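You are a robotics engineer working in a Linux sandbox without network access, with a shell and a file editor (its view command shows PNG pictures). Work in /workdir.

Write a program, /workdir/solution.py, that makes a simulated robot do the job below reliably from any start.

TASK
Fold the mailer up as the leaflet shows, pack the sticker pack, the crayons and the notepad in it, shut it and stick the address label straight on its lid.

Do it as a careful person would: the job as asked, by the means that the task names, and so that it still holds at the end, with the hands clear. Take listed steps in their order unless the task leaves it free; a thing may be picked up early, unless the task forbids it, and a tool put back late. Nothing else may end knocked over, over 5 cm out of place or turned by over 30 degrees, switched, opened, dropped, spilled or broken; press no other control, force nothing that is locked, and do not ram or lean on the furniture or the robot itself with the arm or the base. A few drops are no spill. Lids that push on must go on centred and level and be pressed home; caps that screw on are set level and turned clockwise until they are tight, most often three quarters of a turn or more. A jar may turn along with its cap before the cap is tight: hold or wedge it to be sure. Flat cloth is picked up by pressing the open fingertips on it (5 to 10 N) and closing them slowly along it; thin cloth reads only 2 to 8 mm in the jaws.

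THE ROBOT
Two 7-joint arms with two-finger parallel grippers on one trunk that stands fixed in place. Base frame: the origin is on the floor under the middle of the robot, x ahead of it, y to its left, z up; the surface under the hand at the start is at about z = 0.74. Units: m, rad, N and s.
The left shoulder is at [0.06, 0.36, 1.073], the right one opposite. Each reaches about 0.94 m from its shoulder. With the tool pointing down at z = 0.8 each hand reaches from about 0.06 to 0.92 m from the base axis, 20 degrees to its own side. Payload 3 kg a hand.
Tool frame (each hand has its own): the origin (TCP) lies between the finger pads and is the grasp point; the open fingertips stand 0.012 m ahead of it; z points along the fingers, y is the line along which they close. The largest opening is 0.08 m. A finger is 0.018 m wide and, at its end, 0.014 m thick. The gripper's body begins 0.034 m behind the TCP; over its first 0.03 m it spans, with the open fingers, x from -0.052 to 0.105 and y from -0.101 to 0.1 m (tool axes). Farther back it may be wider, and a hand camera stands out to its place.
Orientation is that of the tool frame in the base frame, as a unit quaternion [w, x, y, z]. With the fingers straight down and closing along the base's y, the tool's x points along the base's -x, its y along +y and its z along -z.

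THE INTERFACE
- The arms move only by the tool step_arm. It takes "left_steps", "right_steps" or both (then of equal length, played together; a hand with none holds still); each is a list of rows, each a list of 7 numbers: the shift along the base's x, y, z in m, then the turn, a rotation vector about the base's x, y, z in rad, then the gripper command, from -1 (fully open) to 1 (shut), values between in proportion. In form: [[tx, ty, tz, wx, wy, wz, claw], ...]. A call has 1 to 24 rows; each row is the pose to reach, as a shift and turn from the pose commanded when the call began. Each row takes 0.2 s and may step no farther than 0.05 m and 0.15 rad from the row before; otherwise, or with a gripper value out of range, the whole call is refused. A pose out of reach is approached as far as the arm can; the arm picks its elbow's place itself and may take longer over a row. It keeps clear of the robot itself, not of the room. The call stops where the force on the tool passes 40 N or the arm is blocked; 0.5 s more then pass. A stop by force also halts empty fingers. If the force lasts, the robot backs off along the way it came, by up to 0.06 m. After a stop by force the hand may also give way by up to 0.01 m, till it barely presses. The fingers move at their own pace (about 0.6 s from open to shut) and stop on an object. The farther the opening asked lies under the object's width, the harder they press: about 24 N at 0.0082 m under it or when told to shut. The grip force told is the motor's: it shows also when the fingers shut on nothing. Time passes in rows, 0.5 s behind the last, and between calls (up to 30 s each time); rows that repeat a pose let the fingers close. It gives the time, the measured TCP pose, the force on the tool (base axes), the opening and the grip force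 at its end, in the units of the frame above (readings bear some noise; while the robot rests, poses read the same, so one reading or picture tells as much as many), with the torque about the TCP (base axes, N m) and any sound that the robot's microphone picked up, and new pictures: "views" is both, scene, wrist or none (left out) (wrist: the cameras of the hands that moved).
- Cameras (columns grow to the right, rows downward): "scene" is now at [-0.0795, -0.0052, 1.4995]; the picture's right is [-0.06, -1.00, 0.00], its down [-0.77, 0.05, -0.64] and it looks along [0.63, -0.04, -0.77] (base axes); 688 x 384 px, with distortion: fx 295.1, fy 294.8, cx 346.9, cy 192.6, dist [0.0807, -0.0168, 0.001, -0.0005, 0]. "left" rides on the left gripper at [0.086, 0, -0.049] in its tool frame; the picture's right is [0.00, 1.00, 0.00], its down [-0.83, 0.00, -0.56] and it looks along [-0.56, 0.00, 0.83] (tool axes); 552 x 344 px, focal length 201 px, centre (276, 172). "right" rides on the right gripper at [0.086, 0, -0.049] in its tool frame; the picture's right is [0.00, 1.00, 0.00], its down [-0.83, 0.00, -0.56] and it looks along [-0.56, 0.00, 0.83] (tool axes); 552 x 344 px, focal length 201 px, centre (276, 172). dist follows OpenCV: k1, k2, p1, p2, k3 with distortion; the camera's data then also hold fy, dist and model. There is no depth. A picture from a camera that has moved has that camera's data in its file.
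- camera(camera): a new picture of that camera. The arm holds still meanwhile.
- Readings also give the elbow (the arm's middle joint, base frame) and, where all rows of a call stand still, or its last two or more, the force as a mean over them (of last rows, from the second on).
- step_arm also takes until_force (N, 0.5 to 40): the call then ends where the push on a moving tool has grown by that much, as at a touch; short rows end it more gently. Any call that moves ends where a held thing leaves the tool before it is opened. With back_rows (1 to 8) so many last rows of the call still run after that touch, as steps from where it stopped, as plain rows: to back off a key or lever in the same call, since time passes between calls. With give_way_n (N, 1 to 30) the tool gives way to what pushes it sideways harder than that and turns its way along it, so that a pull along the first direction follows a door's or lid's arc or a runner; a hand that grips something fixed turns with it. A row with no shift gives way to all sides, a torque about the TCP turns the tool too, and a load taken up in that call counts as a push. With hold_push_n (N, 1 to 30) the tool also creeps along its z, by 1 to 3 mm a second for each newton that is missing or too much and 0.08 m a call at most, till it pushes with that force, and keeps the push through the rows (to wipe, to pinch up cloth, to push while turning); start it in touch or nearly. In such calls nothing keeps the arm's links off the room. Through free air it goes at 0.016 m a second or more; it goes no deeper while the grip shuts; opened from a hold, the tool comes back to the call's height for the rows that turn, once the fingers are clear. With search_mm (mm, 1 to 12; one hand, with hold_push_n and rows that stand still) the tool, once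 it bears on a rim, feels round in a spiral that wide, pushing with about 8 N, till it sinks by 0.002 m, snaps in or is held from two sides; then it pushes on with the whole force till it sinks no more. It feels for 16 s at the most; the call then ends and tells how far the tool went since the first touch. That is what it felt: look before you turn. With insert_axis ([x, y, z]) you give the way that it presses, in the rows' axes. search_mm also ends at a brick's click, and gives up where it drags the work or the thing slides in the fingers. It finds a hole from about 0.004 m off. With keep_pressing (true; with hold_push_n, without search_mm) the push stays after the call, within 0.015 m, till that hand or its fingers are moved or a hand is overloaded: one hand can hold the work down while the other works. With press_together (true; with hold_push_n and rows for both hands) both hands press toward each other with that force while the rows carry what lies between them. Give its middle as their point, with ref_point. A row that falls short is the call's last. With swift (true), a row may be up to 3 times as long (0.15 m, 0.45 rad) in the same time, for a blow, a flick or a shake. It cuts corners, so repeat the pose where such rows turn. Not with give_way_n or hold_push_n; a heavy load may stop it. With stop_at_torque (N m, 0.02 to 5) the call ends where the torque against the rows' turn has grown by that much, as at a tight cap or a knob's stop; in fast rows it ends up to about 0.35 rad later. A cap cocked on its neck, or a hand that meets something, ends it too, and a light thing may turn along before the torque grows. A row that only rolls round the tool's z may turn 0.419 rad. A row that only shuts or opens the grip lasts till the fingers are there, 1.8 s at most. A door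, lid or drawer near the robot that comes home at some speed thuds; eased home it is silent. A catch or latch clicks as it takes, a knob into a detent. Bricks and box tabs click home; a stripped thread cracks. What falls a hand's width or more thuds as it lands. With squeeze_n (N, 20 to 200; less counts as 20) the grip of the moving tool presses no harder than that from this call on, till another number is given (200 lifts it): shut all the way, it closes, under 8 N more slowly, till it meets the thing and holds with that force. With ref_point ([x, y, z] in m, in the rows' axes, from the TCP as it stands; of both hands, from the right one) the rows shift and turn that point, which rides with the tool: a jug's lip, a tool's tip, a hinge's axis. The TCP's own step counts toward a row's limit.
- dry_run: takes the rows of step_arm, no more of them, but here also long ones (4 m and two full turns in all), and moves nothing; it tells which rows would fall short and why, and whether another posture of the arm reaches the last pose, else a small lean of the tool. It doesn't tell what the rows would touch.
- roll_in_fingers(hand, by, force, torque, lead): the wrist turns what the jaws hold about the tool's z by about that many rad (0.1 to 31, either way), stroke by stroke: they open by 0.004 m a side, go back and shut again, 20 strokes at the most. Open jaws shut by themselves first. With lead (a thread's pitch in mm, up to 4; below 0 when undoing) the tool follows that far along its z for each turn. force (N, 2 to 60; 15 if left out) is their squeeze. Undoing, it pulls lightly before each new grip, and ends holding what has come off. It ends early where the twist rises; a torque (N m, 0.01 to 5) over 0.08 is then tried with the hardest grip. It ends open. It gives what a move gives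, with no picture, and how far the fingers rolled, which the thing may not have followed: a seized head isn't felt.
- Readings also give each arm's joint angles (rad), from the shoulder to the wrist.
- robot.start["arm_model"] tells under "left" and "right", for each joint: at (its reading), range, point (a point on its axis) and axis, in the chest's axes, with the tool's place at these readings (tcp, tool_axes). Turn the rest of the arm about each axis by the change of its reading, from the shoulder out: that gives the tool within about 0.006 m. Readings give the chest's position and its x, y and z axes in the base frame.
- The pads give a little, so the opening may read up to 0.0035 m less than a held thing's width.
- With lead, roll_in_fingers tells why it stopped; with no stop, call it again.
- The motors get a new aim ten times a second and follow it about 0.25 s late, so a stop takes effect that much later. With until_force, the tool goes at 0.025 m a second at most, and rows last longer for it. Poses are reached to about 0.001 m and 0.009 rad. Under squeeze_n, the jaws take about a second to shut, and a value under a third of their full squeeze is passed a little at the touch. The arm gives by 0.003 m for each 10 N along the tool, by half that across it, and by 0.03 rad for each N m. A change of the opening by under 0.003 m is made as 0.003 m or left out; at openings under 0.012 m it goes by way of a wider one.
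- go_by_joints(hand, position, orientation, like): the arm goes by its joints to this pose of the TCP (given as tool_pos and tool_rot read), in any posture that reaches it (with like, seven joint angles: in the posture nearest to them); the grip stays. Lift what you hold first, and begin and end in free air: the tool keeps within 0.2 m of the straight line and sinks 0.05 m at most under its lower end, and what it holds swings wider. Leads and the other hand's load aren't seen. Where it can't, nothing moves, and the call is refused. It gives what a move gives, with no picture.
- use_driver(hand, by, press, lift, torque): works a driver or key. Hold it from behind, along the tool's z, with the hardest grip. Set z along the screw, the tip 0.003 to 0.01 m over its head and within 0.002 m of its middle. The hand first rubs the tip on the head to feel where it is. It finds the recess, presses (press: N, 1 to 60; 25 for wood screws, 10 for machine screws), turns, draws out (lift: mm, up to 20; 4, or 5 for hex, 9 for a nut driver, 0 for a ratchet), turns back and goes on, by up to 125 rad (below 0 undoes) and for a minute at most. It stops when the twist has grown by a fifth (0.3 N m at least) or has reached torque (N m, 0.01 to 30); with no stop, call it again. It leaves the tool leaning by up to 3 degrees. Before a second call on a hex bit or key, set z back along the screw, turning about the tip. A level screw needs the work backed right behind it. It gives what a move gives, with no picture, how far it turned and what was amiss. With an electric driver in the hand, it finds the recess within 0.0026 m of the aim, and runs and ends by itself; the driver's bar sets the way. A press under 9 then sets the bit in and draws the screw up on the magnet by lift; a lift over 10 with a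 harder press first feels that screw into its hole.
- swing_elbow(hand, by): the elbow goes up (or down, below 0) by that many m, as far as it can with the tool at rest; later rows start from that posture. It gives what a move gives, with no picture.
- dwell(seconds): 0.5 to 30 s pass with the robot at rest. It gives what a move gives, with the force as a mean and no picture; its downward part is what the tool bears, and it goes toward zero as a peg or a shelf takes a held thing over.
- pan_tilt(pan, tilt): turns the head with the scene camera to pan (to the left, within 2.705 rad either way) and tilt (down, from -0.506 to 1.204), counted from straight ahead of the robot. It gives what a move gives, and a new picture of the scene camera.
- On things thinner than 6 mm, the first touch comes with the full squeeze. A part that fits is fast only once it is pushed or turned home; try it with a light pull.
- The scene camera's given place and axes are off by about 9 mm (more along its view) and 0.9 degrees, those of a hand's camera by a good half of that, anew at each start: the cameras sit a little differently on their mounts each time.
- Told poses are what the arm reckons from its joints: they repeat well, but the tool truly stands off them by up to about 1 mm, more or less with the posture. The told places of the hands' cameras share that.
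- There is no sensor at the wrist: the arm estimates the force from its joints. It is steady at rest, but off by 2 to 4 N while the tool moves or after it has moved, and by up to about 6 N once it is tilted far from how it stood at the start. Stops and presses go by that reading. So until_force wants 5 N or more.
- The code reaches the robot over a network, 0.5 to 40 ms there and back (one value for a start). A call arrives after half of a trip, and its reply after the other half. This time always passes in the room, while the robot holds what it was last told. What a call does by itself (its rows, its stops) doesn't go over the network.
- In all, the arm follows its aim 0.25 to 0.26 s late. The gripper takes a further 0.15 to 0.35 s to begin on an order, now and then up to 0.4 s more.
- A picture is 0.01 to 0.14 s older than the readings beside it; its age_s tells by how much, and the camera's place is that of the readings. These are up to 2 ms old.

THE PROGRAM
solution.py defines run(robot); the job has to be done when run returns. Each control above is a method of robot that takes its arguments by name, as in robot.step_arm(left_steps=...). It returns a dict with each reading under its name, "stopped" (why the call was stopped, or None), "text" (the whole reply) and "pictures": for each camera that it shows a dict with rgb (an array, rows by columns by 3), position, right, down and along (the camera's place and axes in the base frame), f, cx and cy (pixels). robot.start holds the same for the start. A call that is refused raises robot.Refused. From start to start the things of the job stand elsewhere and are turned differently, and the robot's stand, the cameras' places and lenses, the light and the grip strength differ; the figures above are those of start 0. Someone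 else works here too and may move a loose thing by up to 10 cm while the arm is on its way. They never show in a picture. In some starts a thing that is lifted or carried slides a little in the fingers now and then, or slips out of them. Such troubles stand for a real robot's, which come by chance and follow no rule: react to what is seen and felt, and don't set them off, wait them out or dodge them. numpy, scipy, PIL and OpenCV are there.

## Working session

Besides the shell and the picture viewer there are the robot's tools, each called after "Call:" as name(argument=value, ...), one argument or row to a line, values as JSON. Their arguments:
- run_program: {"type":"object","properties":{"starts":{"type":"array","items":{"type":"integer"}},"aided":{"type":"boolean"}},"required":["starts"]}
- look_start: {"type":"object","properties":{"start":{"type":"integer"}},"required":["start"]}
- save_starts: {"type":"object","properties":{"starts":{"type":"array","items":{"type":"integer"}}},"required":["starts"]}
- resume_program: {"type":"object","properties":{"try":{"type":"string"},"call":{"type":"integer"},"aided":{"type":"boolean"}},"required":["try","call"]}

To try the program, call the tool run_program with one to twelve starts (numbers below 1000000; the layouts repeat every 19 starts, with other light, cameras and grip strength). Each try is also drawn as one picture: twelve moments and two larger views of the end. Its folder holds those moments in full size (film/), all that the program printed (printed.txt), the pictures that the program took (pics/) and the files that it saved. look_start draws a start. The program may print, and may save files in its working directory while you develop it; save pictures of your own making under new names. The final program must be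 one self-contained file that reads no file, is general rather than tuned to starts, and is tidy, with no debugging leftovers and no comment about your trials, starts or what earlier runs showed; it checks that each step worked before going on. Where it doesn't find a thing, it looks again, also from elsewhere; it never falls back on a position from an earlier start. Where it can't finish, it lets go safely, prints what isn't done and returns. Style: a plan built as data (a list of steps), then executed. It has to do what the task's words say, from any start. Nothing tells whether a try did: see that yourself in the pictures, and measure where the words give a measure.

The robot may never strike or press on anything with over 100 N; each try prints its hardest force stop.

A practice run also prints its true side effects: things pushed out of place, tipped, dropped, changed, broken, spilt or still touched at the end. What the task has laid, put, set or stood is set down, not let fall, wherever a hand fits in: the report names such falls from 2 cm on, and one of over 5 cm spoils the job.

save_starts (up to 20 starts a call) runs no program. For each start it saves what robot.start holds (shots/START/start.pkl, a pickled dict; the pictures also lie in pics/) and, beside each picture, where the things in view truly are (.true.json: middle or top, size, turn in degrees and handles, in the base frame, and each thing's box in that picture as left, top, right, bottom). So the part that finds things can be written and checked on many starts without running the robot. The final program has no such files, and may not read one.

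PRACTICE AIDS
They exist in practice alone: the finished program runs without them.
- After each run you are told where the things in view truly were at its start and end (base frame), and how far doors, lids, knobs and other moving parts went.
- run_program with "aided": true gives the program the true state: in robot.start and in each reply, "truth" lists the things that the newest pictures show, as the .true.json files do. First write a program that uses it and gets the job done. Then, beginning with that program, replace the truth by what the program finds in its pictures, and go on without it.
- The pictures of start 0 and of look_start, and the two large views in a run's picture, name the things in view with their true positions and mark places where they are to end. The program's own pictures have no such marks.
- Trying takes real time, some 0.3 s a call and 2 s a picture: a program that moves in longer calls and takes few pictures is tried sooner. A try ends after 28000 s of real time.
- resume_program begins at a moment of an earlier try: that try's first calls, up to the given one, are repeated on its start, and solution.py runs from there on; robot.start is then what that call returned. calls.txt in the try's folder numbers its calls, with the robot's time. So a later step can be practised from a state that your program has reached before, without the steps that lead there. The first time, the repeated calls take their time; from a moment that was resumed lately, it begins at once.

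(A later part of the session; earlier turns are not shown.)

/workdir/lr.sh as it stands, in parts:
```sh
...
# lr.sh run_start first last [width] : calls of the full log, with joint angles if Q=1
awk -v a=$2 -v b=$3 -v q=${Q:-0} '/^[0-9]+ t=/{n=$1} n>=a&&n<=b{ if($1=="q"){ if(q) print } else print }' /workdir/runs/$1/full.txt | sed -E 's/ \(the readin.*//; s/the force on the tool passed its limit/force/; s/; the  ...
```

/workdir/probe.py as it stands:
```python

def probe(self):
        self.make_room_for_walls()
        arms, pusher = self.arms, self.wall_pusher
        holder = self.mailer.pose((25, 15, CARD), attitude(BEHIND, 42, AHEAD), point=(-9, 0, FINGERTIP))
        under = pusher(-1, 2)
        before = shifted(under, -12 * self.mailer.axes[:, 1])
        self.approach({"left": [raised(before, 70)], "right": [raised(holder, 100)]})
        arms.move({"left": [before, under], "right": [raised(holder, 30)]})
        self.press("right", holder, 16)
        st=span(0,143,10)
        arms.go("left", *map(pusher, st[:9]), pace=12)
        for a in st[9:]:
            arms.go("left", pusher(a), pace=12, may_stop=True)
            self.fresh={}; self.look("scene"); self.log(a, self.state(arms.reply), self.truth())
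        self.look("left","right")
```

```bash
cd /workdir; for d in runs/070*; do echo "$d: $(grep -h 'peel_label' $d/full.txt | head -12 | awk '{for(i=1;i<=NF;i++) if($i=="|"){printf "%s/%s ",$(i+5),$(i+6)}}')"; done; grep -h -B1 'TROUBLE\|FALSE\|FAILED\|REFUSED' runs/070*/log.txt | grep -v "label is\|^--" | sed -E 's/ \(the readin.*//; s/the force on the tool passed its limit/force/; s/; the commanded.*//' | cut -c1-200 | grep -v "^==\|label err"; grep "stopped in\|out of reach" runs/070*/log.txt | grep -v TROUBLE | sed -E 's/ \(the readin.*//; s/the force on the tool passed its limit/force/; s/; the commanded.*//; s/ out of reach, approached as far as the arm can//; s/runs.070_start//; s/.log.txt//' | cut -c1-230
```

```text
runs/070_start40: o64.8/ o50.0/ o39.9/ o39.9/ o39.9/ o39.9/ o39.9/ o0.7/g36 o0.0/g36 o0.0/g36 o65.1/ o50.0/ 
runs/070_start41: o65.1/ o49.6/ o39.7/ o39.7/ o39.7/ o39.7/ o39.7/ o0.3/g42 o0.3/g42 o0.3/g42 
runs/070_start42: o49.7/ o39.6/ o39.6/ o39.6/ o39.6/ o39.6/ o1.4/g29 o0.4/g29 o0.4/g29 
runs/070_start43: o67.0/ o53.0/ o40.1/ o40.1/ o40.1/ o40.1/ o40.1/ o1.9/g25 o0.2/g25 o0.2/g25 
runs/070_start45: o62.6/ o45.6/ o40.5/ o40.5/ o40.5/ o40.5/ o40.5/ o1.7/g24 o0.3/g22 o0.3/g21 
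runs/070_start46: o68.0/ o56.0/ o44.0/ o40.0/ o40.0/ o40.0/ o40.0/ o40.0/ o0.6/g32 o0.1/g32 o0.1/g32 o67.9/ 
runs/070_start47: o40.0/ o40.0/ o40.0/ o40.0/ o40.0/ o1.1/g33 o0.1/g33 o0.1/g33 o40.0/ o39.9/ o50.1/ o40.0/ 
runs/070_start48: o40.1/ o40.1/ o40.1/ o40.1/ o40.1/ o0.6/g35 o0.2/g35 o0.2/g35 
runs/070_start50: o56.0/ o40.0/ o40.0/ o40.0/ o40.0/ o40.0/ o0.3/g45 o0.0/g45 o0.0/g45 o55.7/ o39.7/ o56.0/ 
runs/070_start52: 
runs/070_start53: o68.0/ o56.0/ o44.0/ o40.0/ o40.0/ o40.0/ o40.0/ o40.0/ o0.8/g35 o0.0/g35 o0.0/g35 o67.2/ 
runs/070_start54: o68.2/ o56.2/ o44.2/ o40.3/ o40.3/ o40.3/ o40.3/ o40.3/ o0.5/g36 o0.2/g35 o0.2/g35 
436 t=612 clamp_lid:1348 l -46,29,136 F 1,0,1 o60.8 | r 78,-59,60 F 0,1,-0 o2.0 stopped in row 2 (right hand): force at 40 N
  TROUBLE a move was stopped: stopped in row 2 (right hand): force at 40 N
453 t=633 shut_lid:1383 l -41,-28,80 F 2,-0,6 o80.0 | r 328,-56,198 F -0,-1,-0 o79.6 stopped in row 7 (left hand): force at 44 N
  TROUBLE a move was stopped: stopped in row 7 (left hand): force at 44 N
  #480 t=665 at 0.474,-0.023,3 [0.97] TF:45 L:50 BW:91 || M[1,2,1 y-0.7 t0] cray[-42,0,12 y-89 t0] LLW=88 RLW=89 note[41,4,28 y-88 t0] stic[41,4,11 y-89 t0]
  TROUBLE the tuck flap stands at only 45 degrees
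  #509 t=699 at 0.518,-0.019,3 [0.96] TF:38 L:52 BW:91 || M[1,1,1 y-0.5 t0] cray[-43,-4,12 y-90 t0] LLW=88 RLW=89 TF=37 note[43,-1,28 y-89 t0]
  TROUBLE the tuck flap stands at only 38 degrees
  #585 t=805 at 0.473,-0.101,-0 [0.95] TF:0 L:42 BW:90 || M[0,-1,1 y0.3 t0] addr[13,-7,59 y0 t2] LLW=89 L=92 RLW=90 TF=88
  FALSE ALARM the tuck flap stands at only 0 degrees
40:220 t=348 roller:1189 l -95,-6,22 F 0,1,2 o18.2 | r 64,-59,38 F -2,-1,3 o2.8 g36 stopped in row 8 (left hand): the held thing left the tool
40:272 t=420 roller:1189 l -79,-59,34 F 1,-0,0 o2.8 g36 | r 94,-7,23 F -3,-2,0 o17.8 stopped in row 8 (right hand): the held thing left the tool
40:442 t=615 clamp_lid:1347 l -45,22,157 F 0,2,2 o75.6 g3 | r 77,-59,59 F 1,-2,4 o0.0 g27 stopped in row 7 (left hand): the held thing left the tool
40:445 t=620 clamp_lid:1348 l -46,27,136 F 1,1,1 o60.5 g3 | r 77,-59,59 F -0,-3,4 o0.0 g27 stopped in row 5 (left hand): the held thing left the tool
41:81 t=88 slide:924 l -120,59,6 F -5,-6,14 o3.4 g2 | r 63,-2,6 F 1,-1,6 o0.0 g29 stopped in row 12 (left hand): force at 40 N
41:292 t=426 roller:1189 l -95,-6,24 F -0,-0,-1 o18.0 | r 65,-59,38 F -0,-0,2 o2.8 g42 stopped in row 8 (left hand): the held thing left the tool
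41:338 t=489 roller:1189 l -77,-58,34 F -1,-1,3 o2.8 g42 | r 91,-6,23 F 0,-0,2 o17.0 g9 stopped in row 8 (right hand): the held thing left the tool
41:514 t=693 clamp_lid:1347 l -45,22,155 F -0,1,1 o76.3 | r 77,-59,59 F 0,-1,2 o0.0 g31 stopped in row 8 (left hand): the held thing left the tool
41:517 t=697 clamp_lid:1348 l -45,26,138 F -1,-0,2 o60.5 | r 77,-59,60 F 1,-1,3 o0.0 g31 stopped in row 4 (left hand): the held thing left the tool
42:460 t=638 clamp_lid:1348 l -45,27,136 F 1,-2,3 o62.3 | r 78,-59,59 F -1,1,0 o0.0 g23 stopped in row 5 (left hand): the held thing left the tool
43:496 t=684 clamp_lid:1348 l -45,27,135 F -3,2,0 o60.0 g3 | r 78,-59,60 F 2,-0,1 o0.0 g19 stopped in row 5 (left hand): the held thing left the tool
45:470 t=638 clamp_lid:1348 l -47,31,138 F -0,-2,4 o61.5 g4 | r 77,-59,60 F -0,0,0 o0.0 g17 stopped in row 6 (left hand): the held thing left the tool
45:471 t=639 clamp_lid:1348 l -47,32,139 F -1,-5,4 o61.2 | r 77,-59,60 F -1,0,0 o0.0 g18 stopped in row 2 (left hand): the held thing left the tool
46:465 t=632 clamp_lid:1348 l -45,26,136 F 1,-1,3 o61.5 | r 77,-59,60 F -2,-0,-0 o0.0 g25 stopped in row 5 (left hand): the held thing left the tool
47:448 t=612 clamp_lid:1348 l -46,27,136 F -0,0,-1 o61.6 | r 78,-59,60 F 2,1,2 o0.0 g26 stopped in row 5 (left hand): the held thing left the tool
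48:218 t=347 roller:1189 l -92,-6,22 F 2,-0,-2 o17.6 g7 | r 65,-58,38 F 1,1,0 o2.7 g35 stopped in row 8 (left hand): the held thing left the tool
48:434 t=610 clamp_lid:1348 l -46,31,137 F -1,-1,1 o61.4 g3 | r 78,-60,60 F 2,0,4 o0.0 g27 stopped in row 5 (left hand): the held thing left the tool
48:436 t=612 clamp_lid:1348 l -46,29,136 F 1,0,1 o60.8 | r 78,-59,60 F 0,1,-0 o2.0 stopped in row 2 (right hand): force at 40 N
48:461 t=645 clamp_lid:1348 l -47,28,135 F 1,-1,3 o61.3 | r 78,-59,60 F 0,-1,2 o0.0 g25 stopped in row 6 (left hand): the held thing left the tool
50:23 t=24 slide:924 l -147,62,7 F -1,-2,1 o0.0 | r 35,1,6 F -0,2,-1 o0.0 g33 stopped in row 10 (left hand): force at 40 N
50:238 t=365 roller:1189 l -92,-6,22 F 1,-1,-1 o17.6 g5 | r 64,-59,38 F -1,3,-0 o2.6 g45 stopped in row 8 (left hand): the held thing left the tool
50:471 t=637 clamp_lid:1348 l -44,26,136 F 1,-2,-1 o62.1 | r 78,-60,60 F -1,0,0 o0.0 g35 stopped in row 5 (left hand): the held thing left the tool
52:23 t=24 slide:924 l -80,-52,7 F 3,0,4 o0.0 | r 106,-1,6 F 3,-1,4 o0.0 g17 stopped in row 22 (left hand): force at 40 N
52:220 t=351 roller:1189 l -94,-6,23 F 4,-2,1 o18.3 | r 64,-58,38 F -1,-2,-1 o2.9 g22 stopped in row 8 (left hand): the held thing left the tool
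52:443 t=615 clamp_lid:1347 l -46,26,160 F 0,-0,2 o69.8 g8 | r 78,-59,60 F 1,-2,1 o0.0 g16 stopped in row 7 (left hand): the held thing left the tool
52:453 t=633 shut_lid:1383 l -41,-28,80 F 2,-0,6 o80.0 | r 328,-56,198 F -0,-1,-0 o79.6 stopped in row 7 (left hand): force at 44 N
52:499 t=688 shut_lid:1381 l -45,-23,73 F -0,-2,3 o66.2 g4 | r 327,-65,200 F 0,-0,-3 o79.6 stopped in row 5 (left hand): the held thing left the tool
53:22 t=23 slide:924 l -177,-66,7 F -1,-0,2 o0.0 | r 14,-45,7 F 1,1,3 o0.0 g27 stopped in row 22 (left hand): force at 40 N
53:504 t=684 clamp_lid:1348 l -46,29,136 F -0,0,-0 o60.0 g3 | r 77,-58,61 F 1,2,1 o0.0 g28 stopped in row 6 (left hand): the held thing left the tool
54:478 t=671 clamp_lid:1348 l -45,26,136 F -0,0,4 o61.4 | r 78,-59,60 F -1,-0,2 o0.0 g28 stopped in row 6 (left hand): the held thing left the tool
```

```bash
cd /workdir && wc -l src/*.py && cat build.sh && cat src/a_core.py
```

```text
  273 src/a_core.py
   95 src/b_model.py
  304 src/c_eyes.py
  303 src/d_bench.py
  498 src/e_job.py
   84 src/f_plan.py
 1557 total
#!/bin/bash
# build.sh                      -> final program
# build.sh 'python args' [state.pkl] -> practice build: practise(robot, args)
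cd /workdir; cat src/[a-f]_*.py > solution.py
if [ -n "$1" ]; then
  python3 - "$1" "$2" <<'PY'
import sys,re,base64
src=open('solution.py').read()
h=open('harness.py').read()
# let the plan's steps dispatch to the logging subclass
src=src.replace("return lambda job: method(job, *arguments)","return lambda job: getattr(job, method.__name__)(*arguments)").replace(", Job.locate)",", call(Job.locate))")
st=repr(base64.b64encode(open(sys.argv[2],'rb').read()).decode()) if sys.argv[2] else 'None'
extra=open('probe.py').read() if 'plan=' in sys.argv[1] else ''
open('solution.py','w').write(src+h+extra+f"\nSTATE={st}\ndef run(robot):\n    practise(robot,state=STATE,{sys.argv[1]})\n")
if sys.argv[2]:
    import pickle,zlib; print('resume at call',pickle.loads(zlib.decompress(open(sys.argv[2],'rb').read()))['n'])
PY
fi
python3 -m py_compile solution.py && wc -l solution.py
"""Fold a mailer from its flat blank, pack it, shut it and label it."""
import re
from collections import namedtuple
from functools import partial

import cv2
import numpy as np
from scipy.ndimage import distance_transform_edt, map_coordinates
from scipy.optimize import least_squares
from scipy.spatial.transform import Rotation

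HANDS = ("left", "right")
OTHER = {"left": "right", "right": "left"}
SIDE = {"left": -1, "right": 1}
UP = np.array([0.0, 0.0, 1.0])
TABLE = 0.74                # m above the floor
FINGERTIP = 12.0            # mm ahead of the TCP
PALM = -34.0                # mm ahead of the TCP
WIDEST = 80.0               # mm between the open pads
GIVE = 0.3                  # mm that an arm yields for each newton
TOUCH = 1.7                 # mm a row at which fingers come down on something hard
TWIST_FROM = {"left": -250.0, "right": -110.0}   # where each wrist's full turn begins, degrees
ELBOW_ROOM = {"left": 0.44, "right": 0.5}        # m that an elbow may stand out to its side
ELBOW_SWING = 15.0          # degrees that an elbow may swing in toward the other arm

Pose = namedtuple("Pose", "place axes gap")


class Trouble(Exception):
    """A step did not come out as it should."""


# ---------------------------------------------------------------- geometry

def turn(axis, degrees):
    return cv2.Rodrigues(np.asarray(axis, float) / np.linalg.norm(axis) * np.radians(degrees))[0]


def heading(degrees):
    return np.array([np.cos(np.radians(degrees)), np.sin(np.radians(degrees)), 0.0])


def span(start, end, step):
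    return np.linspace(start, end, int(np.ceil(abs(end - start) / step)) + 1)


def wrap(degrees, period=360.0):
    return (degrees + period / 2) % period - period / 2


def angle_between(axes_a, axes_b):
    return np.linalg.norm(Rotation.from_matrix(axes_b @ axes_a.T).as_rotvec())


def attitude(camera, lean=0.0, toward=0.0):
    """Tool axes: fingers down, camera to the given side, then the hand leant over by `lean`."""
    return turn(heading(toward + 90), lean) @ turn(UP, camera) @ np.diag([1.0, -1.0, -1.0])


def tilt_and_twist(hand, axes):
    """Splits tool axes into a lean and a twist that lies in this wrist's range."""
    normal = np.cross(-UP, axes[:, 2])
    size = np.linalg.norm(normal)
    tilt = normal / size * np.arctan2(size, -axes[2, 2]) if size > 1e-9 else np.zeros(3)
    camera = Rotation.from_rotvec(-tilt).apply(axes[:, 0])
    twist = np.degrees(np.arctan2(camera[1], camera[0])) - 180
    return tilt, (twist - TWIST_FROM[hand]) % 360 + TWIST_FROM[hand]


def between(hand, start, end, share):
    """The pose that share of the way from start to end, never through the wrist's dead angle."""
    (tilt_a, twist_a), (tilt_b, twist_b) = (tilt_and_twist(hand, p.axes) for p in (start, end))
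    tilt = Rotation.from_rotvec(tilt_a + (tilt_b - tilt_a) * share).as_matrix()
    return Pose(start.place + (end.place - start.place) * share,
                tilt @ attitude(180 + twist_a + (twist_b - twist_a) * share),
                start.gap + (end.gap - start.gap) * share)


class Frame:
    """Millimetre coordinates on the table. With side -1, X is mirrored: one recipe serves both hands."""

    def __init__(self, origin, yaw, side=1):
        self.origin, self.yaw, self.side = np.array(origin, float), float(yaw), side
        self.axes = turn(UP, yaw) @ np.diag([side, 1.0, 1.0])

    def of(self, hand):
        """The same frame with X running out to that hand's side."""
        return Frame(self.origin, self.yaw, SIDE[hand])

    def moved(self, dx, dy, degrees=0.0):
        """The frame shifted by so many mm along the base's x and y, and turned."""
        return Frame(self.origin + (dx / 1000, dy / 1000, 0), self.yaw + degrees, self.side)

    def sloped(self, degrees):
        """The frame with its Y running downhill by that much."""
        frame = Frame(self.origin, self.yaw, self.side)
        frame.axes = self.axes @ turn((1, 0, 0), -degrees)
        return frame

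    def world(self, point):
        return self.origin + np.asarray(point, float) @ self.axes.T / 1000

    def local(self, point):
        return (np.asarray(point, float) - self.origin) @ self.axes * 1000

    def pose(self, at, axes, gap=0.0, point=(0.0, 0.0, FINGERTIP)):
        """The pose that brings `point` of the tool (mm, tool axes) to `at`."""
        place = self.world(np.asarray(at, float) - axes @ np.asarray(point, float))
        return Pose(place, self.axes @ axes @ np.diag([1.0, self.side, 1.0]), float(gap))


def shifted(pose, millimetres):
    return pose._replace(place=pose.place + np.asarray(millimetres) / 1000)


def raised(pose, millimetres):
    return shifted(pose, UP * millimetres)


def drawn_back(pose, millimetres):
    return shifted(pose, -pose.axes[:, 2] * millimetres)


def opened(pose, gap):
    return pose._replace(gap=float(gap))


def leading_corner(axes, direction, gap=0.0):
    """The point of the fingertips (tool axes) that lies farthest in a direction."""
    along = np.asarray(direction, float) @ axes
    soft = np.clip(along[:2] / 0.25, -1, 1)
    return np.array([9.0 * soft[0], (14.0 + gap / 2) * soft[1], FINGERTIP])


# ---------------------------------------------------------------- arms

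class Chain:
    """An arm's joints, for watching its posture."""

    def __init__(self, hand, model, chest):
        self.side = SIDE[hand]
        self.at, self.range, self.axes = (np.array(model[key]) for key in ("at", "range", "axis"))
        self.points = np.array([*model["point"], model["tcp"]]) + chest
        self.tool = Rotation.from_matrix(np.transpose(model["tool_axes"])).as_matrix()

    def links(self, joints):
        """A point on each joint's axis and the TCP, the joints' axes, and the tool's axes."""
        points, axes, tool = self.points.copy(), self.axes.copy(), self.tool
        for k, change in enumerate(joints - self.at):
            rotation = turn(axes[k], np.degrees(change))
            points[k:], axes[k:] = (points[k:] - points[k]) @ rotation.T + points[k], axes[k:] @ rotation.T
            tool = rotation @ tool
        return points, axes, tool

    def swing(self, joints):
        """How many degrees the elbow stands outward of its highest place."""
        shoulder, elbow, wrist = self.links(joints)[0][[1, 3, 5]]
        outward = np.cross(wrist - shoulder, UP)
        upward = np.cross(outward, wrist - shoulder) / np.linalg.norm(wrist - shoulder)
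        return np.degrees(np.arctan2(self.side * (elbow - shoulder) @ outward, (elbow - shoulder) @ upward))


class Arms:
    """Moves the hands through lists of poses and keeps the latest readings."""

    def __init__(self, robot):
        self.robot, self.reply = robot, robot.start
        self.aim = {hand: self.measured(hand) for hand in HANDS}
        self.clicks = 0
        self.chains = {hand: Chain(hand, robot.start["arm_model"][hand], robot.start["chest position"])
                       for hand in HANDS}

    def measured(self, hand):
        axes = Rotation.from_quat(np.roll(self.reply[hand + "_tool_rot"], -1)).as_matrix()
        return Pose(np.array(self.reply[hand + "_tool_pos"]), axes, min(self.opening(hand), WIDEST))

    def opening(self, hand):
        return max(0.0, 1000 * self.reply[hand + "_opening"])

    def force(self, hand):
        return np.array(self.reply[hand + "_wrist_force"])

    def tip(self, hand):
        pose = self.measured(hand)
        return pose.place + pose.axes[:, 2] * FINGERTIP / 1000

    def wound_up(self, hand):
        """Whether the upper arm or the forearm is rolled far from its rest."""
        return np.abs(np.array(self.reply[hand + "_joint angles"])[[2, 4]]).max() > 0.35

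    def _rows(self, routes, pace, swing):
        rows = {hand: [self.aim[hand]] for hand in routes}
        for leg in range(max(map(len, routes.values()))):
            ends = {hand: (rows[hand][-1], route[min(leg, len(route) - 1)]) for hand, route in routes.items()}
            count = 1
            for hand, (start, end) in ends.items():
                samples = [between(hand, start, end, share).axes for share in np.linspace(0, 1, 9)]
                angle = 8 * max(angle_between(a, b) for a, b in zip(samples, samples[1:]))
                length = 1000 * np.linalg.norm(end.place - start.place)
                count = max(count, int(np.ceil(max(length / pace, angle / swing) - 1e-6)))
            for hand, (start, end) in ends.items():
                rows[hand] += [between(hand, start, end, (k + 1) / count) for k in range(count)]
        return {hand: poses[1:] for hand, poses in rows.items()}

    def move(self, routes, pace=40.0, swing=0.13, rest=0, may_stop=False, **options):
        """Plays each hand's list of poses, at most `pace` mm a row. Tells whether it ran to the end."""
        resting = {hand: [pose] for hand, pose in self.aim.items() if hand not in routes}
        rows = {hand: poses + poses[-1:] * rest for hand, poses in self._rows(routes, pace, swing).items()}
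        while any(rows.values()):
            count = min(self._rows_in_call(hand, poses) for hand, poses in rows.items())
            stop = self._call({hand: poses[:count] for hand, poses in rows.items()}, **options)
            # Card that springs away from half-open fingers passes for a lost load.
            sprang = re.search(r"row (\d+).*left the tool", stop) if all(poses[count - 1].gap for poses in rows.values()) else None
            if stop and not (sprang or may_stop):
                raise Trouble("a move was stopped: " + stop)
            if stop and resting:
                self._call(self._rows(resting, 3.0, swing))     # a stop also takes the other hand's push away
            if stop and not sprang:
                return False
            if sprang:
                rows = self._rows({hand: poses[int(sprang[1]):] for hand, poses in rows.items()}, pace, swing)
            else:
                rows = {hand: poses[count:] for hand, poses in rows.items()}
            self._mind_elbows(routes)
        return True

    def _call(self, rows, **options):
        """Plays the rows in one call and tells why it stopped, if it did."""
        steps = {hand + "_steps": [self._step(hand, pose) for pose in poses] for hand, poses in rows.items()}
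        self.reply = self.robot.step_arm(**steps, **options)
        self.clicks += self.reply["text"].partition("heard:")[2].partition("\n")[0].count("click")
        self.aim.update({hand: poses[-1] for hand, poses in rows.items()})
        short = any(np.linalg.norm(self.measured(hand).place - self.aim[hand].place) > 0.02 for hand in rows)
        stop = self.reply["stopped"] or "it fell short" * short
        if stop:
            self.aim = {hand: opened(self.measured(hand), pose.gap) for hand, pose in self.aim.items()}
        return stop

    def _mind_elbows(self, hands):
        for hand in hands:
            strayed = self.chains[hand].swing(np.array(self.reply[hand + "_joint angles"])) < -ELBOW_SWING
            if strayed or abs(self.reply[hand + "_elbow"][1]) > ELBOW_ROOM[hand]:
                self.reply = self.robot.swing_elbow(hand=hand, by=0.1)

    def _rows_in_call(self, hand, poses):
        """An elbow wanders as the hand turns, so a call ends once the hand has turned some way."""
        turned = [angle_between(self.aim[hand].axes, pose.axes) for pose in poses[:24]]
        return next((k for k, angle in enumerate(turned) if angle > max(0.45, turned[0])), len(turned))

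    def _step(self, hand, pose):
        aim = self.aim[hand]
        rotation = Rotation.from_matrix(pose.axes @ aim.axes.T).as_rotvec()
        return [float(v) for v in (*(pose.place - aim.place), *rotation, np.clip(1 - 2 * pose.gap / WIDEST, -1, 1))]

    def go(self, hand, *poses, **options):
        return self.move({hand: list(poses)}, **options)

    def grip(self, hand, gap, **options):
        """Opens or shuts the fingers where they stand and gives the opening that they reach."""
        self.go(hand, opened(self.aim[hand], gap), rest=2, **options)
        return self.opening(hand)

    def take_posture(self, hand, joints, pose=None):
        """Goes by the joints to a pose, by default the present one, in the posture nearest to `joints`."""
        aim = self.aim[hand] = opened(pose or self.aim[hand], self.aim[hand].gap)
        orientation = np.roll(Rotation.from_matrix(aim.axes).as_quat(), 1)
        self.reply = self.robot.go_by_joints(hand=hand, position=aim.place.tolist(),
                                             orientation=orientation.tolist(), like=list(joints))

    def wait(self, seconds):
        while seconds > 0:
            self.reply = self.robot.dwell(seconds=float(np.clip(seconds, 0.5, 30)))
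            seconds -= 30
```

```bash
cd /workdir && cat src/b_model.py src/f_plan.py harness.py
```

```text
# ---------------------------------------------------------------- the blank

CARD = 3.0
SPRUNG, LATCHED = (56, 48, 62), (90, 84, 96)     # a rolled side's three bends without and with its tabs in
SHUT = {"lid": 90.0, "tuck flap": 90.0}
Rim = namedtuple("Rim", "numbers points outward")


class Panel:
    """A convex piece of the blank. It hangs on its parent by a crease through `pivot` and points `outward`."""

    def __init__(self, parent, pivot, outward, outline):
        self.parent, self.pivot, self.outward = parent, np.array(pivot, float), outward
        self.outline = cv2.convexHull(np.float32(outline))[:, 0].astype(float)
        self.sides = np.roll(self.outline, -1, axis=0) - self.outline
        normals = self.sides[:, ::-1] * (1, -1) / np.linalg.norm(self.sides, axis=1, keepdims=True)
        self.bounds = normals, (normals * self.outline).sum(1)


def _flap(parent, pivot, outward, half_outline):
    """A flap that is symmetric about its middle; the outline is given as (along the crease, outward)."""
    across, out = heading(outward - 90)[:2], heading(outward)[:2]
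    return Panel(parent, pivot, outward, [pivot + s * a * across + b * out for a, b in half_outline for s in (1, -1)])


def _blank():
    """The panels in the blank's frame: X to the right, Y toward the lid, origin in the middle of the base."""
    panels = {
        "base": _flap(None, (0, 59.0), -90, [(98.3, 0), (98.3, 118)]),
        "front wall": _flap("base", (0, -59.0), -90, [(94.8, 0), (94.8, 58)]),
        "back wall": _flap("base", (0, 59.0), 90, [(94.8, 0), (94.8, 58.1)]),
        "lid": _flap("back wall", (0, 117.1), 90, [(88, 0), (88, 114.6)]),
        "tuck flap": _flap("lid", (0, 231.7), 90, [(83, 0), (83, 33), (77.5, 43.5), (70, 49), (61, 51.3)]),
    }
    ear = np.array([(94.8, 61.7), (146, 61.7), (150, 66), (150, 99), (125.5, 112.7), (94.8, 115)])
    wing = np.array([(87, 117.5), (94, 119), (105.5, 126), (117.5, 137.5), (128.5, 153), (136, 167.5), (136, 207.5), (87, 225)])
    for hand, s in SIDE.items():
        out = 90 - 90 * s
        panels.update({
            hand + " front ear": Panel("front wall", (94.8 * s, -88), out, ear * (s, -1)),
            hand + " back ear": Panel("back wall", (94.8 * s, 88), out, ear * (s, 1)),
            hand + " lid wing": Panel("lid", (87.0 * s, 170), out, wing * (s, 1)),
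            hand + " outer wall": _flap("base", (98.3 * s, 0), out, [(60, 0), (60, 58.1)]),
            hand + " wall top": _flap(hand + " outer wall", (156.4 * s, 0), out, [(56, 0), (56, 6.7)]),
            hand + " inner wall": _flap(hand + " wall top", (163.1 * s, 0), out, [(56, 0), (53.2, 55.6)]),
        })
    return panels


def _rim():
    """Points every few mm along the sides of all panels."""
    rows = [(number, corner + side * (k + 0.5) / count, normal)
            for number, panel in enumerate(PANELS.values())
            for corner, side, normal in zip(panel.outline, panel.sides, panel.bounds[0])
            for count in [int(np.linalg.norm(side) / 7)] for k in range(count)]
    return Rim(*map(np.array, zip(*rows)))


PANELS = _blank()
RIM = _rim()
SPOTS = RIM.numbers[::4], np.column_stack([RIM.points - 5 * RIM.outward, np.full(len(RIM.points), CARD / 2)])[::4]


def lineage(name):
    """A panel and all those that it hangs on."""
    return [name] + lineage(PANELS[name].parent) if name else []


def side_bends(hand, state):
    return {f"{hand} {name}": angle for name, angle in zip(("outer wall", "wall top", "inner wall"), state)}


def possible_bends(name):
    """The ways in which a crease may stand; the three creases of a side go together, and so do lid and tuck flap."""
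    if name == "tuck flap":
        return [{"lid": float(lid), name: flap} for lid in span(0, 72, 6) for flap in (0.0, 55.0)] + [dict(SHUT)]
    if "outer wall" in name:
        return [side_bends(name.split()[0], state) for state in ((0, 0, 0), (20, 0, 0), (40, 0, 0), SPRUNG, LATCHED)]
    return [{name: float(angle)} for angle in span(0, {"base": 36, "lid": 90}.get(name, 102), 6)]


def fold(angles):
    """For each panel the rotation and shift that take its flat coordinates to the folded ones.

    The base's own angle is how far the mailer has rocked back over its rear crease.
    """
    placed = {}
    for name, panel in PANELS.items():
        pivot = np.array([*panel.pivot, CARD / 2])
        own = turn(heading(panel.outward - 90), angles.get(name, 0.0))
        axes, shift = placed.get(panel.parent, (np.eye(3), np.zeros(3)))
        placed[name] = (axes @ own, shift + axes @ (pivot - own @ pivot))
    return placed

    # -- troubles

    def back_off(self):
        """Takes the hands clear of everything, with whatever they still carry, and looks at the mailer afresh."""
        arms = self.arms
        for hand in list(self.loads):
            self.still_holds(hand)
        for hand in self.free_hands():
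            if arms.tip(hand)[2] < TABLE + 0.23:
                if hand not in self.loads and arms.aim[hand].gap < 30:
                    arms.grip(hand, 30, may_stop=True)
                arms.go(hand, drawn_back(arms.aim[hand], 90), pace=20, may_stop=True)
        if self.holder:
            self.let_go()
        self.park()
        if self.room:
            self.locate(*self.unsure)

    def put_down(self):
        """Sets what the hands carry back where they took it."""
        for hand, (_, pose) in self.loads.items():
            self.arms.go(hand, raised(pose, 80), raised(pose, 1), pace=20, may_stop=True)
            self.arms.grip(hand, pose.gap + 24)
            self.arms.go(hand, drawn_back(self.arms.aim[hand], 80))


# ---------------------------------------------------------------- the plan

Step = namedtuple("Step", "what action check")
TRIES = 3


def call(method, *arguments):
    return lambda job: method(job, *arguments)


PLAN = [
    Step("find the things on the table", Job.survey, None),
    Step("lift the lid off the table", Job.start_back_wall, call(Job.require, {"back wall": 14})),
    Step("fold up the front wall", Job.raise_front_wall, call(Job.require, {"front wall": 66})),
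    Step("fold up the back wall", Job.raise_back_wall, call(Job.require, {"back wall": 74})),
    *[Step(f"fold in the {hand} ears", call(Job.fold_ears, hand), call(Job.require, {hand + " back ear": 66, hand + " front ear": 66}))
      for hand in ("right", "left")],
    *[Step(f"roll the {hand} side over the ears", call(Job.fold_side, hand), call(Job.require, {hand + " outer wall": 78}))
      for hand in ("left", "right")],
    Step("stand the box clear of the tray", Job.make_room_to_pack, Job.locate),
    *[Step(f"pack the {name}", call(Job.pack, name, x, floor), call(Job.require_packed, name))
      for name, x, floor in (("sticker pack", 40, CARD), ("crayons", -40, CARD), ("notepad", 40, CARD + 17))],
    Step("stand the box clear for shutting", Job.make_room_to_shut, None),
    *[Step(f"fold in the {hand} wing", call(Job.fold_wing, hand), call(Job.require, {hand + " lid wing": 70})) for hand in HANDS],
    Step("shut the lid", Job.shut_lid, call(Job.require, {"tuck flap": 80, "lid": 84})),
    Step("stick the label on the lid", Job.stick_label, None),
    Step("press the label down", Job.smooth_label, Job.require_label),
]


def execute(job, plan):
    """Runs the steps in order, each with its check, and gives those that are left undone."""
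    for number, step in enumerate(plan):
        for job.attempt in range(TRIES):
            try:
                if job.attempt:
                    job.back_off()
                step.action(job)
                if step.check:
                    step.check(job)
                break
            except (Trouble, job.robot.Refused) as trouble:
                print(f"{step.what}: {trouble}")
        else:
            return plan[number:]
    return []


def run(robot):
    job = Job(robot)
    undone = execute(job, PLAN)
    for ending in (job.back_off, job.put_down) if undone else ():
        try:
            ending()
        except (Trouble, robot.Refused) as trouble:
            print(f"letting go: {trouble}")
    print("Not done: " + "; ".join(step.what for step in undone) if undone else "The mailer is packed, shut and labelled.")


# ================================================================ PRACTICE HARNESS
import pickle, zlib, base64, time, traceback
_f=lambda v:','.join(f'{x:.0f}' for x in v)
_ab=lambda n:''.join(w[0] for w in n.split()).upper()+('n' if 'inner' in n else '')
class Counting:
    def __init__(s,robot,job,n): s._r=robot; s.n=n; s._job=job; s.start=robot.start; s.Refused=robot.Refused
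    def __getattr__(s,k):
        f=getattr(s._r,k)
        def g(**a):
            try: r=f(**a)
            except s._r.Refused as e: s._job.log('REFUSED',k,str(e)[:300]); raise
            s.n+=1; s._job.logcall(k,a,r); return r
        return g
class Logged(Job):
    soft=True; watch={}; stepno=0; busy=False
    KEEP=('gains','unsure','mounts','bends','edge','items','label','mailer','holder','lean','loads')
    def __init__(s,robot,state=None):
        s.logf=open('log.txt','w'); s.fullf=open('full.txt','w'); s.T={}; s.fresh={}; s.t=0
        st=pickle.loads(zlib.decompress(base64.b64decode(state))) if state else None
        c=Counting(robot,s,st['n'] if st else 0)
        if st: c.start={**st['start'],**{k:v for k,v in robot.start.items()}}
        Job.__init__(s,c)
        if st:
            un=lambda v:Frame(*v[1:]) if isinstance(v,tuple) and len(v) and isinstance(v[0],str) and v[0]=='F' else Pose(*v[1:]) if isinstance(v,tuple) and len(v) and isinstance(v[0],str) and v[0]=='P' else {k:un(x) for k,x in v.items()} if isinstance(v,dict) else tuple(map(un,v)) if isinstance(v,tuple) else v
            for k,v in st['job'].items(): setattr(s,k,un(v))
            s.arms.aim=un(st['aim']); s.room=Room.__new__(Room); s.room.gaps=[g.astype(float) for g in st['gaps']]
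    def dump(s,name):
        pk=lambda v:('F',v.origin.tolist(),v.yaw,v.side) if isinstance(v,Frame) else ('P',*v) if isinstance(v,Pose) else {k:pk(x) for k,x in v.items()} if isinstance(v,dict) else tuple(map(pk,v)) if isinstance(v,tuple) else v
        if s.room: open(name,'wb').write(zlib.compress(pickle.dumps(dict(n=s.robot.n,job={k:pk(getattr(s,k)) for k in s.KEEP if hasattr(s,k)},aim=pk(s.arms.aim),gaps=[np.clip(g,-120,120).astype(np.int8) for g in s.room.gaps],start={k:v for k,v in s.robot.start.items() if k not in('pictures','truth')}))))
    def log(s,*a): print(*a,file=s.logf,flush=True); print(*a,file=s.fullf,flush=True)
    def state(s,r):
        m=s.mailer; o=[]
        for h in HANDS:
            ax=Rotation.from_quat(np.roll(r[h+'_tool_rot'],-1)).as_matrix()
            o.append(f"{h[0]} {_f(m.local(np.array(r[h+'_tool_pos'])+ax[:,2]*.012))} F {_f(np.array(r[h+'_wrist_force'])@m.axes)} o{1000*r[h+'_opening']:.1f}"+(f" g{r[h+'_grip_force']:.0f}" if r[h+'_grip_force']>2 else ''))
        return ' | '.join(o)
    def logcall(s,k,a,r):
        T=r.get('truth') or []
        if isinstance(T,dict): T=T.get('things',T)
        if k=='camera':
            for t in T: s.T[t['name']]=s.fresh[t['name']]=t
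        if k in('camera','dry_run') or 'left_tool_pos' not in r: return
        s.t=r['time']; t=r.get('text','')
        extra=[l for l in t.split('\n') if l.strip() and not l.startswith(('time','left_','right_','chest','head pan','stopped','stops so far')) and 'joints allow' not in l and 'icture' not in l]
        if k in('swing_elbow','go_by_joints','pan_tilt'): extra=[]
        fr=sys._getframe(2); names=[]
        while fr and len(names)<2:
            if 'Job' in fr.f_code.co_qualname or 'Bench' in fr.f_code.co_qualname: names.append(f'{fr.f_code.co_name}:{fr.f_lineno}')
            fr=fr.f_back
        line=f"{s.robot.n} t={s.t:.0f} {'' if k=='step_arm' else k+' '}{names[0] if names else ''} {s.state(r)} {(r.get('stopped') or '')[:90]} {' '.join(extra)[:160]}"
        big=max(np.linalg.norm(r[h+'_wrist_force']) for h in HANDS)>30
        if extra or r.get('stopped') or big: s.log(line)
        else: print(line,file=s.fullf,flush=True)
        print('      q',*[np.round(r[h+'_joint angles'],1) for h in HANDS],file=s.fullf)
        if k=='step_arm' and not s.busy and (cams:=next((s.watch[w] for w in (s.stepno,*[n.split(':')[0] for n in names]) if w in s.watch),None)):
            s.busy=True; s.fresh={}
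            for c in cams: s.robot.camera(camera=c)
            print('      #',s.robot.n,s.truth(),file=s.fullf,flush=True); s.busy=False
    def truth(s):
        o=[]; F=s.mailer
        if 'mailer' in s.fresh:
            m=s.fresh['mailer']; F=Frame([*m['centre'][:2],.74],m['yaw']); o.append(f"M[{_f(s.mailer.local(m['centre']))} y{wrap(m['yaw']-s.mailer.yaw):.1f} t{m['tilt']}]")
        if 'mailer back wall' not in s.fresh:
            for n in ('mailer lid','mailer left back ear','mailer right back ear'):
                if n in s.fresh and 'pivot' in s.fresh[n]:
                    p=F.local(s.fresh[n]['pivot']); o.append(f"bw~{np.degrees(np.arctan2(p[2]-1.5,p[1]-59)):.0f}"); break
        for n,t in sorted(s.fresh.items()):
            if 'now' in t and abs(t['now'])>2 and not (s.stepno>8 and abs(t['now']-90)<4 and 'lid' not in n and 'tuck' not in n): o.append(f"{_ab(n[7:])}={t['now']:.0f}")
            elif n in (*ITEMS,'address label') and 'centre' in t and (np.abs(F.local(t['centre'])[:2])<(130,100)).all(): o.append(f"{n[:4]}[{_f(F.local(t['centre']))} y{wrap(t.get('yaw',0)-F.yaw,180):.0f} t{t.get('tilt')}]")
        return ' '.join(o)
    def look(s,*c): s.fresh={}; return Job.look(s,*c)
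    def _match(s,*a):
        r=Job._match(s,*a); s.shares.append(round(float(r[2]),2)); return r
    def locate(s,*g):
        s.shares=[]
        try: Job.locate(s,*g)
        except Trouble as e:
            s.log('  LOCATE FAILED',e,s.shares,s.truth())
            if not(s.soft and 'mailer' in s.fresh and 'clearly' in str(e)): raise
            m=s.fresh['mailer']; s.mailer=Frame([*m['centre'][:2],.74],m['yaw']); s.bends.update({n[7:]:t['now'] for n,t in s.fresh.items() if 'now' in t})
        s.log(f"  #{s.robot.n} t={s.t:.0f} at {s.mailer.origin[0]:.3f},{s.mailer.origin[1]:.3f},{wrap(s.mailer.yaw+90):.0f} {s.shares}",' '.join(f'{_ab(n)}:{s.bends[n]:.0f}' for n in dict.fromkeys([*g,'back wall','lid','base']) if s.bends.get(n)),'||',s.truth())
    def require(s,names):
        try: Job.require(s,names)
        except Trouble as e:
            tr=[s.fresh.get('mailer '+n,{}).get('now') for n in names]
            if not(s.soft and 'only' in str(e) and all(v is not None and v>=least for v,least in zip(tr,names.values()))): raise
            s.log('  FALSE ALARM',e); s.bends.update(zip(names,tr))
    def require_packed(s,name):
        try: Job.require_packed(s,name)
        except Trouble as e:
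            t=s.fresh.get(name)
            if not(s.soft and 'in the box' in str(e) and t and (np.abs(s.mailer.local(t['centre'])[:2])<(75,45)).all()): raise
            s.log('  FALSE ALARM',e); s.arms.go("left", s.item_grip(s.mailer, (-260, -50, 120), WIDEST)); s.locate()
    def seek_item(s,name,views=()):
        Job.seek_item(s,name,views); t=s.T.get(name)
        if t and s.stepno: s.log(f"  {name} err {_f(s.items[name].local(t['centre']))} y{wrap(t['yaw']-90-s.items[name].yaw,180):.0f}")
    def sight_label(s,plane,*a):
        r=Job.sight_label(s,plane,*a); t=s.T.get('address label')
        s.log('  sight',None if r is None else np.round(r,1),f"true {np.round(plane.local(t['centre']),1)} y{wrap(t['yaw']-s.mailer.yaw,180):.1f} t{t.get('tilt')}" if t else ''); return r
    def seek_label(s,views=()):
        Job.seek_label(s,views); t=s.T.get('address label')
        if t: s.log(f"  label err {np.round(s.label.local(t['centre']),1)} y{wrap(t['yaw']-s.label.yaw,180):.1f}")
import sys
def practise(robot,first=0,last=99,state=None,watch={},soft=True,tries=2,plan=None):
    global TRIES
    TRIES=tries; job=Logged(robot,state); job.watch=watch; job.soft=soft
    def marked(k,step):
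        def action(j):
            j.stepno=k; j.log(f'== {k} {step.what} (call {j.robot.n}, t={j.t:.0f}{", AGAIN" if j.attempt else ""})')
            if not j.attempt: j.dump(f'state{k:02d}.pkl')
            guard(step.action,j)
        def guard(f,j):
            try: f(j)
            except Trouble as e: j.log('  TROUBLE',e); raise
        def check(j):
            if step.check:
                j.dump(f'state{k:02d}c.pkl'); guard(step.check,j)
        return step._replace(action=action,check=check)
    try: undone=execute(job,[marked(k,p) for k,p in enumerate(plan or PLAN)][first:last+1])
    except Exception: job.log(traceback.format_exc()); raise
    job.log('END',f'call {job.robot.n} t={job.t:.0f}',[u.what for u in undone][:1]); job.dump('stateEND.pkl')
    return job
```

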